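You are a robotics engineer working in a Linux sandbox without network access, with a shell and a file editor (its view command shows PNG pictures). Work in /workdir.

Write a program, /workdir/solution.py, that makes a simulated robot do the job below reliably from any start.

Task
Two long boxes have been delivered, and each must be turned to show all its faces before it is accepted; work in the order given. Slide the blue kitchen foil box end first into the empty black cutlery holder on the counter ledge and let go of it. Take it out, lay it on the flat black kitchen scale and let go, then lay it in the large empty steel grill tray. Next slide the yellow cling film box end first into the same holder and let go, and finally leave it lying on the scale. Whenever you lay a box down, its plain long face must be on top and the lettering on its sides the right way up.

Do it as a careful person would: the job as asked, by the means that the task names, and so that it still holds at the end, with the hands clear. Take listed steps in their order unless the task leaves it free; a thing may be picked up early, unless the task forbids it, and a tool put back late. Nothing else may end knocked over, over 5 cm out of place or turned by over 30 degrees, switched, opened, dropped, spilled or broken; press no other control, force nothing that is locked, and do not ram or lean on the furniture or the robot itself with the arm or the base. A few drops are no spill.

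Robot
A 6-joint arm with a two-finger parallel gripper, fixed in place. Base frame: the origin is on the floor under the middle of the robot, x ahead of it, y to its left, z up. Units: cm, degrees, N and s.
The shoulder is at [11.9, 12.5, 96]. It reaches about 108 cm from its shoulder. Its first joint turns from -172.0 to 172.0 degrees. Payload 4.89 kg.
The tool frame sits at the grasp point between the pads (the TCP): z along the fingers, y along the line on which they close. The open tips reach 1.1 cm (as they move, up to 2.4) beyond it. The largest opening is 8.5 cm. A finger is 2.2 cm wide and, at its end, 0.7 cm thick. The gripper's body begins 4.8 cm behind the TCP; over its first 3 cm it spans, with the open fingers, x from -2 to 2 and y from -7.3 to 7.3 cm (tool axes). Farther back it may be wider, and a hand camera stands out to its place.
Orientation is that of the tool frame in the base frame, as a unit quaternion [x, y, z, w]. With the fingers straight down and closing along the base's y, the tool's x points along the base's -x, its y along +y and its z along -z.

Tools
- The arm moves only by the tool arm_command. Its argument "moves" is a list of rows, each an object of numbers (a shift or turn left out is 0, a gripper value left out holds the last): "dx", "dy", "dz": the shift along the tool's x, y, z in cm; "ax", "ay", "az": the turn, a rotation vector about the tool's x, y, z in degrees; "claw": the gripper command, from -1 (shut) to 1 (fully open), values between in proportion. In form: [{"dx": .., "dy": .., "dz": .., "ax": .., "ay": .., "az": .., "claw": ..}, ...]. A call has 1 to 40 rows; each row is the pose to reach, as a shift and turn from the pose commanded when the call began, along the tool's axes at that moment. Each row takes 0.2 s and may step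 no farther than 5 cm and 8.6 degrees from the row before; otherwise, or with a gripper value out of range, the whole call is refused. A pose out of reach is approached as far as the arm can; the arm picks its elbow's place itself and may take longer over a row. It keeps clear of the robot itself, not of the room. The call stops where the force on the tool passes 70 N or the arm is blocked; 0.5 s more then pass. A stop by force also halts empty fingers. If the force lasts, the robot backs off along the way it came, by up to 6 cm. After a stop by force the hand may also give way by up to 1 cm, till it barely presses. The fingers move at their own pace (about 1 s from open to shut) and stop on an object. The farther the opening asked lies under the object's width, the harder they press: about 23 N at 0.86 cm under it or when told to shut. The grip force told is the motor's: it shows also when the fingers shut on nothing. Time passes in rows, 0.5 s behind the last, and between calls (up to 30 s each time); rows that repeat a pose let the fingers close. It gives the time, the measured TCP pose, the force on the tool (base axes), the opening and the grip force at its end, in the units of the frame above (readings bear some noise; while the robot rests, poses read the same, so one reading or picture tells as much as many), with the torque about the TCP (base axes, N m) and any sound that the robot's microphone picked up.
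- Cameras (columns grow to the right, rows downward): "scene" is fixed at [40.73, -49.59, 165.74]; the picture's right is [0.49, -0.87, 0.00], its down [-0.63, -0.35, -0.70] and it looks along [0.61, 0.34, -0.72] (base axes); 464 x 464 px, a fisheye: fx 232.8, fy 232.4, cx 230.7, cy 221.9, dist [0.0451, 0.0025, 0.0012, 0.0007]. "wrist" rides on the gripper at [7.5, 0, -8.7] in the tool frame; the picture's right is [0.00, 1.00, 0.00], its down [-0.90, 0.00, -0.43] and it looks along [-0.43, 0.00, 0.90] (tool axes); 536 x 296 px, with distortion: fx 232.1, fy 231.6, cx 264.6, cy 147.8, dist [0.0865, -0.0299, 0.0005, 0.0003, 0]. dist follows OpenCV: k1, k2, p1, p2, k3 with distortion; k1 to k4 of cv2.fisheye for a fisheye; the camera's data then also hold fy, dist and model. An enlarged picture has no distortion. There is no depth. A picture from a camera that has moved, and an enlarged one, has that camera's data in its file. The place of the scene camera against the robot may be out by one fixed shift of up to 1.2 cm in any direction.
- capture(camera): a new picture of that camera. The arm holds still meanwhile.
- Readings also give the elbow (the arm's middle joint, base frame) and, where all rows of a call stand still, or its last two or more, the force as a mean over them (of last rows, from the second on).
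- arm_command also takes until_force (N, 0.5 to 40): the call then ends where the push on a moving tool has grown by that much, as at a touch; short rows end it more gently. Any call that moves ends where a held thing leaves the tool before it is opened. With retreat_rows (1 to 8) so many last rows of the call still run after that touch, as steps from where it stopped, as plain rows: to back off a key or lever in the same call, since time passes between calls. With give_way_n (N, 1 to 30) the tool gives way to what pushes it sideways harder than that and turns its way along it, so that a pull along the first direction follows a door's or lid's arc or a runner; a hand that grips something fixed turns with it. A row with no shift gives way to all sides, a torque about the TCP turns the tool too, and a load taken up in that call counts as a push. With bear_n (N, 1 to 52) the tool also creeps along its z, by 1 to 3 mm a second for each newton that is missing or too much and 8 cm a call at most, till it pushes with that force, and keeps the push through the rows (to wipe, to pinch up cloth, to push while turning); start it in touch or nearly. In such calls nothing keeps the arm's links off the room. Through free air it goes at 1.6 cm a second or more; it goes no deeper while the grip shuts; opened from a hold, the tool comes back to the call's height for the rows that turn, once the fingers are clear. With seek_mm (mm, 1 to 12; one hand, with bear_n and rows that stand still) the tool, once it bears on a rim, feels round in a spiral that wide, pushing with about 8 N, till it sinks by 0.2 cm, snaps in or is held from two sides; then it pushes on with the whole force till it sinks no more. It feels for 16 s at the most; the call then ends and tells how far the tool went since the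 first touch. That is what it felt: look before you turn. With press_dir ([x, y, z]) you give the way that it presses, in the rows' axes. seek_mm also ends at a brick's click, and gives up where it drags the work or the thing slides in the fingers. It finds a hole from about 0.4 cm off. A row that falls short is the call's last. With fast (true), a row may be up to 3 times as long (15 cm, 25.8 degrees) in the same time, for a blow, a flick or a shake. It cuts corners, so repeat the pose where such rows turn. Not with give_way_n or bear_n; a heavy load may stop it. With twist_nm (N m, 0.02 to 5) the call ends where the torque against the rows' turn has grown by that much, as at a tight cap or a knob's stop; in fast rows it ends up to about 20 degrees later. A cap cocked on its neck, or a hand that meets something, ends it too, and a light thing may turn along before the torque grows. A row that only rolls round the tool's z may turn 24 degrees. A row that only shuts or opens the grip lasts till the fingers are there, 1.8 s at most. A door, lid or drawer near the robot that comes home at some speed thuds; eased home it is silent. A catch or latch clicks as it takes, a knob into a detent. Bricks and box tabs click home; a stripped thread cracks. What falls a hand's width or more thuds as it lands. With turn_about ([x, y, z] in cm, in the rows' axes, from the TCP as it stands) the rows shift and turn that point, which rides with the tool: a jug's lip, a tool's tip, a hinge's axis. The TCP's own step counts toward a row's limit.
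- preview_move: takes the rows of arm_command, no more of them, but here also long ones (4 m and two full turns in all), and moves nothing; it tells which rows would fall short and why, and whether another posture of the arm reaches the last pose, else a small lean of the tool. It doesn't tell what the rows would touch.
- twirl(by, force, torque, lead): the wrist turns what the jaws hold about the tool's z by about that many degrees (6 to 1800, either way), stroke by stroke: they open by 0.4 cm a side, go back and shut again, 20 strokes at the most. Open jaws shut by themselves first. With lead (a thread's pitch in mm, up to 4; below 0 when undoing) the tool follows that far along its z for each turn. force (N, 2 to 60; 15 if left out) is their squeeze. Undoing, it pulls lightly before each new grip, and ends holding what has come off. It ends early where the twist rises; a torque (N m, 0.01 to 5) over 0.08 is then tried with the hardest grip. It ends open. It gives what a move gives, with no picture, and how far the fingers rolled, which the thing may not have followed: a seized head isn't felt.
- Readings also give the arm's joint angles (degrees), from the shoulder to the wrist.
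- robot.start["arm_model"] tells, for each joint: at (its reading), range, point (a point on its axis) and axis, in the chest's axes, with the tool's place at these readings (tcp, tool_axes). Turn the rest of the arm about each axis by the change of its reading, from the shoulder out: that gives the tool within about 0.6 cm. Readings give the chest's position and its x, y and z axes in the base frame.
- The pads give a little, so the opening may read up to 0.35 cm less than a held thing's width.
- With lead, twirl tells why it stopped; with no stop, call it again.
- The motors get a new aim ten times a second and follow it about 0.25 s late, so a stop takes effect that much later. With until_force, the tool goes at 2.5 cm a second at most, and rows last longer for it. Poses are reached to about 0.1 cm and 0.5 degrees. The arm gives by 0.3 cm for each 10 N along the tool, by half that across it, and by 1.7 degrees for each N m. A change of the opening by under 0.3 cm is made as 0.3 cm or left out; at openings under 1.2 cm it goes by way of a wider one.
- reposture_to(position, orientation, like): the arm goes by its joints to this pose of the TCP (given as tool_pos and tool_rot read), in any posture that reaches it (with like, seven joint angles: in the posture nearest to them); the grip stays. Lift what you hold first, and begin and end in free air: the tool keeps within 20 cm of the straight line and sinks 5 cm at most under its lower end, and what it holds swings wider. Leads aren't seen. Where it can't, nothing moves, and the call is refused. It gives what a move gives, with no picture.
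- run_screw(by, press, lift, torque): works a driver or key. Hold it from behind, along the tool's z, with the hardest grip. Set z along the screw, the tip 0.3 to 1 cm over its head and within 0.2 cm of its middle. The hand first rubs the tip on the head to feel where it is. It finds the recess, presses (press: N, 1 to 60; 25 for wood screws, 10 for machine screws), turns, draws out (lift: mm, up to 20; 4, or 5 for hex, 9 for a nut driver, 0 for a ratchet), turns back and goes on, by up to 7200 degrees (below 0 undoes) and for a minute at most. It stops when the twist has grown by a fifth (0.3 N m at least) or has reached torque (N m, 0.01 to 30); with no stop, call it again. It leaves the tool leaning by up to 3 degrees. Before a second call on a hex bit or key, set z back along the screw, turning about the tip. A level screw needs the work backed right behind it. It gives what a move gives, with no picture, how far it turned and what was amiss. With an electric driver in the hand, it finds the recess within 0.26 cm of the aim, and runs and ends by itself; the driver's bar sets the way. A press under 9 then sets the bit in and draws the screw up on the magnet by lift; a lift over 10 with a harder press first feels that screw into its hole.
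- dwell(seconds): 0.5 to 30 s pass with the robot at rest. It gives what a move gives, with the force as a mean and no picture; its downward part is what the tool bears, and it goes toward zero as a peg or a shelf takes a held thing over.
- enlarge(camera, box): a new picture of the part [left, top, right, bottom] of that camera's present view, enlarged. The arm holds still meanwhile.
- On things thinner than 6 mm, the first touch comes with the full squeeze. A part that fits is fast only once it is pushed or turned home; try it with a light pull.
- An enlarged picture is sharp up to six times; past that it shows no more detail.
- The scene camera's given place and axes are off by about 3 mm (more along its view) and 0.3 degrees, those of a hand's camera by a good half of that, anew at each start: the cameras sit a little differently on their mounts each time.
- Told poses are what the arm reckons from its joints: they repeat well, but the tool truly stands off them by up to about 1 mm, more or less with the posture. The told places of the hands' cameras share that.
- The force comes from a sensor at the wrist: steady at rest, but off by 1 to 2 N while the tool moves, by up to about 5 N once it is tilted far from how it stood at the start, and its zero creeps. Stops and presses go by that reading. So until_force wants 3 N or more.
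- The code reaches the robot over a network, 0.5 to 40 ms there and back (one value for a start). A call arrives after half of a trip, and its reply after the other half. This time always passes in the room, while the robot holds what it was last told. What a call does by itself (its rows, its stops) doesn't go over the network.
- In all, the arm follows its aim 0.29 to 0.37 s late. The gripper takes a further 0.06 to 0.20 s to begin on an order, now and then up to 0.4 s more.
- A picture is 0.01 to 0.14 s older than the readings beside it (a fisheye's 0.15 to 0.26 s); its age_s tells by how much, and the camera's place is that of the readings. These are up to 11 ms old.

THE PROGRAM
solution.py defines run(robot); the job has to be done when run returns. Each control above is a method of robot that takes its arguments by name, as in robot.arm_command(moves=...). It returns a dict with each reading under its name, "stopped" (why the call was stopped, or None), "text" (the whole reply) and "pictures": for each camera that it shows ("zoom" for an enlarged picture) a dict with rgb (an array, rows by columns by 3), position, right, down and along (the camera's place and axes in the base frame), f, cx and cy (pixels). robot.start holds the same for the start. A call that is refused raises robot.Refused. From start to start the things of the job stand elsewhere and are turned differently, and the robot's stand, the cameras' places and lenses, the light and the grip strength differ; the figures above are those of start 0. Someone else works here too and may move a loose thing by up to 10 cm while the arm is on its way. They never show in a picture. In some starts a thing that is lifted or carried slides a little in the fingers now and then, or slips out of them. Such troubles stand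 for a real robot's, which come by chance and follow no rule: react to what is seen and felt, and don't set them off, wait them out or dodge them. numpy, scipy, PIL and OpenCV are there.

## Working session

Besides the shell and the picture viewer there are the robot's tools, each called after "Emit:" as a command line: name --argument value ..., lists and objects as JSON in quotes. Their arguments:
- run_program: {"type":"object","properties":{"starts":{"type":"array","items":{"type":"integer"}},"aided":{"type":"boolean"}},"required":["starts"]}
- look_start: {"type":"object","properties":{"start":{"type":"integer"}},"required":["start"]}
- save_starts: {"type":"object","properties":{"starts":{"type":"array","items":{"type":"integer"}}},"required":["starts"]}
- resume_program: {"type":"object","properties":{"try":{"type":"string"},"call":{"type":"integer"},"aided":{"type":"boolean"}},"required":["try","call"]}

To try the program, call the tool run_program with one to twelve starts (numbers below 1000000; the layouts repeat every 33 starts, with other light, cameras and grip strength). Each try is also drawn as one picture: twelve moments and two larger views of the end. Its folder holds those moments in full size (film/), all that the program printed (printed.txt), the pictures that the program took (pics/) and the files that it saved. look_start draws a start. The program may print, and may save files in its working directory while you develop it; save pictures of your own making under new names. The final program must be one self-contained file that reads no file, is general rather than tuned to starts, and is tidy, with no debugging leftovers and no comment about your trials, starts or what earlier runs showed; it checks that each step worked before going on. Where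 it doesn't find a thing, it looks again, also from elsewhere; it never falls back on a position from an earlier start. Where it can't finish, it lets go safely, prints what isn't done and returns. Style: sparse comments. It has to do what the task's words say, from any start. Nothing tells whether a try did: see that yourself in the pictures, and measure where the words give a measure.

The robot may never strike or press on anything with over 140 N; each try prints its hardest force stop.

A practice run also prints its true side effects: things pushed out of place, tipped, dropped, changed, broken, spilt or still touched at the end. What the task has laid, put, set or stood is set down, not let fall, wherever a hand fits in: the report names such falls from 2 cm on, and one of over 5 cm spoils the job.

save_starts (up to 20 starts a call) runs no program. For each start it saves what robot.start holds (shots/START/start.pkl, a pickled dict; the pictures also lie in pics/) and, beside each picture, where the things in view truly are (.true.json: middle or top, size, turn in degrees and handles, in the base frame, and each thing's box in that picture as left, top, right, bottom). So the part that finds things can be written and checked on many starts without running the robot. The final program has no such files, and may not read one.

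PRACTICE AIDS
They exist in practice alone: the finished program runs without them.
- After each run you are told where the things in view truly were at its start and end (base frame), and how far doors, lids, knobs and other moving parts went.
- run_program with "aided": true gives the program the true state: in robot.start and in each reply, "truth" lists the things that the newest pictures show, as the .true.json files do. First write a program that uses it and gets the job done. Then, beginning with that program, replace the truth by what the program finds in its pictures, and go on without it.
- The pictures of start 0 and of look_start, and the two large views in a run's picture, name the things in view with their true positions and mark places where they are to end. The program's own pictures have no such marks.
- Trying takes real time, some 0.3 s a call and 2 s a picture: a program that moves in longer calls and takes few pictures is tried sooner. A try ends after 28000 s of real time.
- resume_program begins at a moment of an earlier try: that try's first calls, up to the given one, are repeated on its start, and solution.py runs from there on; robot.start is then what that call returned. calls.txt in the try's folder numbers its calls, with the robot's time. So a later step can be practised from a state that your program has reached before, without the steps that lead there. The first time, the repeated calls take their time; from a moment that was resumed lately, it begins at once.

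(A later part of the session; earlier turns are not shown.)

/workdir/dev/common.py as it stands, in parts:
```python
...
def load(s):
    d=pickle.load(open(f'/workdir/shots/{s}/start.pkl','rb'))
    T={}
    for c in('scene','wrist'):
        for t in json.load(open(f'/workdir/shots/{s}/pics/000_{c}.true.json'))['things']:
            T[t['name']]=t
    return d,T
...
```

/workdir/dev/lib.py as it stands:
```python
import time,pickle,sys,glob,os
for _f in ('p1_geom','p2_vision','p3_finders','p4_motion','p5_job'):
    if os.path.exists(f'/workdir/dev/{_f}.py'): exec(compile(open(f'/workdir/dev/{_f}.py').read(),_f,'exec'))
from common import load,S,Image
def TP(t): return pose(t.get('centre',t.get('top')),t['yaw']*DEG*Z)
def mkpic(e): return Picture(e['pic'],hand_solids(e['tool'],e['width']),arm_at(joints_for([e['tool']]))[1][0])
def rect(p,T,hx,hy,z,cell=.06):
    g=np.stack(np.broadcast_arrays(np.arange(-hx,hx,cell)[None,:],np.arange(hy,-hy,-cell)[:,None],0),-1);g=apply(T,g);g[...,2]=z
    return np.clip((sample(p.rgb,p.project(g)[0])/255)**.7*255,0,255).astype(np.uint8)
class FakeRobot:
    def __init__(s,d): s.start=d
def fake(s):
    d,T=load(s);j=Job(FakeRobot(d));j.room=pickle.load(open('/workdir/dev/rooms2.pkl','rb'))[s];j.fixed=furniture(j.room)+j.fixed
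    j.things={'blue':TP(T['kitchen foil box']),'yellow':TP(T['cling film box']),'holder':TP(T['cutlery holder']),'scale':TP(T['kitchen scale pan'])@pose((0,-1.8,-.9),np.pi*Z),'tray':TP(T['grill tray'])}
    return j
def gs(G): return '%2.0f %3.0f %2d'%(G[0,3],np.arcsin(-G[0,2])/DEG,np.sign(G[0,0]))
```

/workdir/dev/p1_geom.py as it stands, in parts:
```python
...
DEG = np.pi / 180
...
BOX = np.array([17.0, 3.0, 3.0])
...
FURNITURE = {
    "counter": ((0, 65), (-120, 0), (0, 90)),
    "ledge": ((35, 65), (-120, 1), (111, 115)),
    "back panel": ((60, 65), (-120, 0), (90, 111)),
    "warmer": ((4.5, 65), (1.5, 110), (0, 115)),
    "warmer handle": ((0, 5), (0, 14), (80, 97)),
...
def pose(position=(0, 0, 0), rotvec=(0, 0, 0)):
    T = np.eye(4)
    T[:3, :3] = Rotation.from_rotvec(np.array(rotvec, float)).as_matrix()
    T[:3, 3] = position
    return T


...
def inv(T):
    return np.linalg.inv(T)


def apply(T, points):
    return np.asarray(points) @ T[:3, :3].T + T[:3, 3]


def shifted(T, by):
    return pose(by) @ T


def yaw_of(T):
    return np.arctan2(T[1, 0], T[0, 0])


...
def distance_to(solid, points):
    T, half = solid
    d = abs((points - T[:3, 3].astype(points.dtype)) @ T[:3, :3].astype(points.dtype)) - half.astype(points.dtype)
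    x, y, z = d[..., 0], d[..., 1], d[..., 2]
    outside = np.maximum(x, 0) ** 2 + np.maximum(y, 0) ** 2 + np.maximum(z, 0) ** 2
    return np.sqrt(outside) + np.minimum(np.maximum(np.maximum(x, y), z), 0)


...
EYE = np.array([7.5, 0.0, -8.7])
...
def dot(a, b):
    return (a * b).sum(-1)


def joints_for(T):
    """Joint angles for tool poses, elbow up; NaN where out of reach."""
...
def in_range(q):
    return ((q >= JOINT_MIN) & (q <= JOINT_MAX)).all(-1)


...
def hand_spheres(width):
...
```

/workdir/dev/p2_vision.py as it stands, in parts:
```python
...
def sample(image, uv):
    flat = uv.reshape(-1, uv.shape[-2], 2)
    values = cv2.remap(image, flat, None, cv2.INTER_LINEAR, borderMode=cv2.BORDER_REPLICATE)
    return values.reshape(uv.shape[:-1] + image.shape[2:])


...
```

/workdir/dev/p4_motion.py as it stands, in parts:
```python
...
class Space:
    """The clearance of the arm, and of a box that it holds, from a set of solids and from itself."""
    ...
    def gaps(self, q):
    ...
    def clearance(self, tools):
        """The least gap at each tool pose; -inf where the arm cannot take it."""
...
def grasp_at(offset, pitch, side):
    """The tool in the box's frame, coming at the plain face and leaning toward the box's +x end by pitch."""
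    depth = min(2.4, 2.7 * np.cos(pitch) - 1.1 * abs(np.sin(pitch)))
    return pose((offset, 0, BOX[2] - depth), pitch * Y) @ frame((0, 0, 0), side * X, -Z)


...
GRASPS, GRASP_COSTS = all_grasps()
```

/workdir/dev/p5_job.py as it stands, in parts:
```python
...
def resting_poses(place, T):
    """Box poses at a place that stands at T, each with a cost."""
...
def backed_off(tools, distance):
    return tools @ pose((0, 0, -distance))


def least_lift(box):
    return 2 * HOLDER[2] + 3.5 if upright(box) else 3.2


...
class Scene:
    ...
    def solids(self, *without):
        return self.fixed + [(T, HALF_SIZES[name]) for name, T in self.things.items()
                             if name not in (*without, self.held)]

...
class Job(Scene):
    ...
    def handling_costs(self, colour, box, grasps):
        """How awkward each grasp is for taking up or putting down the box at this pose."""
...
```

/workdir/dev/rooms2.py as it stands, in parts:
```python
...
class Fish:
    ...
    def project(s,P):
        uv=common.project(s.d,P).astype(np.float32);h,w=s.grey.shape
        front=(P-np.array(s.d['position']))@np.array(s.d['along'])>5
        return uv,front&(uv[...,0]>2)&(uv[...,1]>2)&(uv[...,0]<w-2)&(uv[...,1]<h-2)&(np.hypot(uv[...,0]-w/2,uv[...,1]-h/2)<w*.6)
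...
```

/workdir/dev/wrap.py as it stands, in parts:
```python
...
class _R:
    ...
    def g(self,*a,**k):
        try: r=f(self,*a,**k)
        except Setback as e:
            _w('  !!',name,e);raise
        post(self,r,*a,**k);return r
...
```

```bash
cd /workdir/dev; cat > t10.py <<'E'
from lib import *
names=list(FURNITURE)+['mast1','mast2']
def why(j,c,B,G,ex=()):
    sol=j.solids(c,'tray');nm=names+[n for n in j.things if n not in(c,'tray')]
    t=B@G;ts=np.array([t,backed_off(t,6.5),shifted(t,least_lift(B)*Z)]);q=joints_for(ts)
    if not in_range(q).all(): return -99,'range '+str((q[0]/DEG).round())
    gs_=[Space([s]).gaps(q)[0] for s in sol];m=[g.min() for g in gs_];i=int(np.argmin(m));k=np.unravel_index(gs_[i].argmin(),gs_[i].shape)
    return m[i],f'{nm[i]} pose{k[0]} sph{k[1]-21} q{(q[0]/DEG).round()}'
for s in (17,19,28,16,20):
    j=fake(s);print(s,inv(j.room).dot(j.things['tray'])[:2,3].round(1))
    for B,cost in resting_poses('tray',j.things['tray'])[:3]:
        for sd in(-1,1):
          for lim in (3,):
            r=[]
            for end in (B,B@pose(rotvec=np.pi*Z)):
              for off in (0,lim):
                for p in range(0,56,5):
                    G=grasp_at(off,p*DEG,sd);cam=apply(G,EYE+(.7,0,-1.5))[2]-6
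                    if cam>0: r.append((*why(j,'blue',end,G),off,p))
            b=max(r);print('  ',round((yaw_of(inv(j.room)@B)/DEG+90)%180-90),sd,round(b[0],1),b[1:])
j=fake(24);print((inv(j.room)@j.things['blue'])[:2,3],yaw_of(inv(j.room)@j.things['blue'])/DEG,np.isfinite(j.handling_costs('blue',j.things['blue'],GRASPS)).sum())
print(why(j,'blue',j.things['blue'],grasp_at(0,0,1)),why(j,'blue',j.things['blue'],grasp_at(0,0,-1)))
print(hand_spheres(8.5).round(1).tolist())
E
python3 t10.py
```

```text
17 [ 33.9 -99.1]
   46 -1 -4.8 ('ledge pose0 sph2 q[ -58.   60.   29.   90.   95. -103.]', 0, 5)
   46 1 -4.8 ('ledge pose0 sph2 q[-58.  60.  29.  90.  95.  77.]', 0, 5)
   -80 -1 -0.6 ('ledge pose2 sph8 q[ -53.   45.   83.  180.  113. -163.]', 3, 55)
   -80 1 -1.9 ('ledge pose2 sph3 q[-56.  43.  68. 135. 100.  23.]', 3, 25)
   74 -1 -4.1 ('ledge pose0 sph2 q[ -59.   57.   35.   95.   94. -131.]', 0, 5)
   74 1 -4.1 ('ledge pose0 sph2 q[-59.  57.  35.  95.  94.  49.]', 0, 5)
19 [ 31.8 -94.7]
   40 -1 -99 ('range [-99.  nan  nan  nan  95. -94.]', 3, 5)
   40 1 -99 ('range [-99.  nan  nan  nan  95.  86.]', 3, 5)
   -86 -1 -0.0 ('ledge pose2 sph2 q[ -93.   49.   74.  172.  120. -156.]', 3, 55)
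   -86 1 -0.9 ('ledge pose2 sph3 q[-97.  48.  59. 129. 104.  31.]', 3, 25)
   68 -1 -2.9 ('ledge pose0 sph2 q[-100.   62.   26.   94.   98. -122.]', 0, 10)
   68 1 -2.9 ('ledge pose0 sph2 q[-100.   62.   26.   94.   98.   58.]', 0, 10)
28 [ 34.5 -98.5]
   62 -1 -3.2 ('ledge pose1 sph7 q[-59.  56.  36.  92.  90.  57.]', 3, 0)
   62 1 -2.2 ('ledge pose2 sph3 q[ -61.   59.   31.   86.   86. -125.]', 3, 5)
   -64 -1 -4.3 ('ledge pose0 sph2 q[-58.  54.  41.  94.  90.   4.]', 0, 0)
   -64 1 0.0 ('ledge pose2 sph3 q[-57.  38.  78. 141.  92.   5.]', 3, 25)
   89 -1 -4.2 ('ledge pose0 sph2 q[-59.  59.  30.  89.  90.  30.]', 3, 0)
   89 1 -4.2 ('ledge pose0 sph2 q[ -59.   59.   30.   89.   90. -150.]', 3, 0)
16 [ 35.5 -98.1]
   -86 -1 -3.8 ('ledge pose2 sph1 q[ -43.   55.   62.  167.  119. -157.]', 3, 55)
   -86 1 -4.7 ('ledge pose2 sph3 q[-47.  56.  44. 122. 103.  30.]', 3, 25)
   -32 -1 2.1 ('ledge pose2 sph8 q[-59.  50.  72. 172.  63. 159.]', 3, 55)
   -32 1 2.3 ('counter pose0 sph14 q[-55.  53.  51. 126.  78. -28.]', 3, 25)
   -59 -1 -99 ('range [-51.  nan  nan  nan  90.   1.]', 3, 40)
   -59 1 -0.3 ('ledge pose2 sph3 q[-51.  52.  52. 130.  90.   1.]', 3, 25)
20 [  33.8 -102.1]
   -51 -1 -99 ('range [-53.  52.  70. 177.  84. 176.]', 0, 55)
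   -51 1 2.3 ('counter pose0 sph14 q[-52.  50.  56. 131.  87.  -6.]', 3, 25)
   2 -1 3.7 ('order display pose1 sph0 q[-65.  55.  58. 135.  38. 118.]', 3, 55)
   2 1 2.3 ('counter pose0 sph14 q[-57.  62.  30. 103.  67. -63.]', 0, 25)
   -24 -1 3.8 ('counter pose0 sph11 q[-61.  50.  73. 170.  57. 153.]', 3, 55)
   -24 1 2.3 ('counter pose0 sph14 q[-56.  51.  53. 125.  75. -35.]', 3, 25)
[  2.38836216 -22.02824832] 90.49999999999999 0
(np.float64(-0.8000000000242133), 'yellow pose0 sph25 q[-10. -14. 134. 120.  90.  82.]') (np.float64(-0.8000000000242133), 'yellow pose0 sph15 q[-10. -14. 134. 120.  90. -98.]')
[[0.0, 0.0, -26.5, 4.8], [0.0, 0.0, -23.0, 4.8], [0.0, 0.0, -19.5, 4.8], [0.0, 0.0, -16.0, 4.8], [0.0, 0.0, -13.0, 4.4], [0.0, 0.0, -9.5, 4.4], [0.0, 0.0, -7.0, 2.3], [4.5, 0.0, -12.0, 3.0], [8.2, 0.0, -10.2, 3.0], [-0.7, -4.7, -2.4, 0.6], [-0.7, -4.7, -0.5, 0.6], [-0.7, -4.7, 1.4, 0.6], [0.7, -4.7, -2.4, 0.6], [0.7, -4.7, -0.5, 0.6], [0.7, -4.7, 1.4, 0.6], [0.0, -5.2, -3.6, 2.0], [0.0, -5.3, -6.3, 2.0], [0.0, -2.8, -7.0, 2.2], [0.0, -4.2, -9.3, 2.2], [-0.7, 4.7, -2.4, 0.6], [-0.7, 4.7, -0.5, 0.6], [-0.7, 4.7, 1.4, 0.6], [0.7, 4.7, -2.4, 0.6], [0.7, 4.7, -0.5, 0.6], [0.7, 4.7, 1.4, 0.6], [0.0, 5.2, -3.6, 2.0], [0.0, 5.3, -6.3, 2.0], [0.0, 2.8, -7.0, 2.2], [0.0, 4.2, -9.3, 2.2]]
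```

```bash
cd /workdir/dev; cat > t11.py <<'E'
from lib import *
Gs=[];D=[]
for off,p,sd in itertools.product(np.arange(-14,14.1,1),range(-80,81,5),(-1,1)):
    G=grasp_at(off,p*DEG,sd)
    if abs(p)>45: G=pose((0,0,-.0))@G
    cam=apply(G,EYE+(.7,0,-1.5))
    if distance_to((pose(),BOX),cam)>3.4: Gs.append(G);D.append((off,p,sd))
Gs=np.array(Gs);D=np.array(D)
for s in (0,1,9,12,14,16,20,21,22,23,25,27,30,31,24):
    j=fake(s);c='yellow' if s!=24 else 'blue'
    if s!=24: j.things['blue']=resting_poses('tray',j.things['tray'])[0][0]
    B=j.things[c];sp=Space(j.solids(c,'tray'));t=B@Gs
    cl=sp.clearance([t,backed_off(t,6.5)]).min(0);ok=np.where(cl>.8)[0]
    M=inv(j.room)@B;o=ok[np.argsort(abs(D[ok,0])+abs(D[ok,1])/15)][:5]
    print(s,M[:2,3].round(),round((yaw_of(M)/DEG+90)%180-90),len(ok),[tuple(map(int,d)) for d in D[o]],cl.max().round(1))
E
python3 t11.py
```

```text
0 [ 36. -10.] -32 1 [(0, -25, -1)] 1.0
1 [ 33. -18.] -76 0 [] 0.2
9 [ 34. -15.] -59 1 [(13, 0, -1)] 0.8
12 [ 36. -12.] -16 197 [(0, -25, -1), (-1, -20, -1), (-1, -25, -1), (-2, -20, -1), (0, -55, 1)] 2.6
14 [ 32. -17.] -75 5 [(5, 20, -1), (7, 15, -1), (11, 5, -1), (13, 0, -1), (14, -5, -1)] 0.9
16 [ 33. -23.] 32 347 [(0, 20, 1), (0, 25, 1), (1, 15, 1), (-1, 20, 1), (1, 20, 1)] 4.4
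20 [ 40. -22.] -76 0 [] -0.6
21 [ 32. -22.] -74 29 [(0, -40, 1), (-1, -35, 1), (-2, -35, 1), (-3, -25, -1), (-3, -30, 1)] 1.5
22 [ 33. -27.] 57 322 [(0, 25, 1), (1, 25, 1), (0, 45, -1), (2, 20, 1), (0, 50, -1)] 4.4
23 [ 39. -35.] 16 186 [(3, 25, 1), (4, 20, 1), (4, 25, 1), (2, 60, -1), (5, 20, 1)] 3.4
25 [ 36. -20.] -70 0 [] -0.6
27 [ 41. -21.] 69 8 [(-11, -80, 1), (-12, -75, 1), (-12, -80, 1), (-13, -75, 1), (-13, -80, 1)] 2.0
30 [ 31. -21.] -6 149 [(0, 10, 1), (0, 15, 1), (1, 5, 1), (0, 20, 1), (-1, 10, 1)] 2.8
31 [ 30. -21.] -90 87 [(0, -70, 1), (0, -75, 1), (0, -80, 1), (-1, -70, 1), (1, -70, 1)] 3.3
24 [  2. -22.] -90 560 [(-4, 0, -1), (-4, 0, 1), (-4, 5, -1), (-4, -5, 1), (-4, 5, 1)] 4.4
```

```bash
cd /workdir/dev; cat > t12.py <<'E'
from lib import *
def face(p,B,k,cell=.08):
    g=np.stack(np.broadcast_arrays(np.arange(17,-17,-cell)[None,:],3,np.arange(3,-3,-cell)[:,None]),-1)
    uv,seen=p.project(apply(B@pose(rotvec=k*np.pi/2*X),g));im=sample(p.rgb,uv).astype(np.uint8)
    for x in (10,0,-10): im[:6,int((17-x)/cell)]=(255,0,0)
    return im
out=[]
L={e['n']:e for e in pickle.load(open('../runs/011_start3/log.pkl','rb'))['log']}
for n in (142,140):
    e=L[n];p=mkpic(e);B=TP(e['truth']['cling film box'])
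    out.append(np.hstack([face(p,B,k) for k in range(3)]))
L={e['n']:e for e in pickle.load(open('../runs/011_start0/log.pkl','rb'))['log']}
for n in (12,14,48,77,79,104,108,110):
    e=L[n];p=mkpic(e);c='blue' if n<108 else 'yellow';B=L[min(k for k in L if k>n+(0 if n in(14,48,79,110) else 2))]['things'][c]
    out.append(np.hstack([face(p,B,k) for k in range(3)]))
cv2.imwrite('a.png',np.vstack(out)[...,::-1])
E
python3 t12.py
```

```text
(no output)
```

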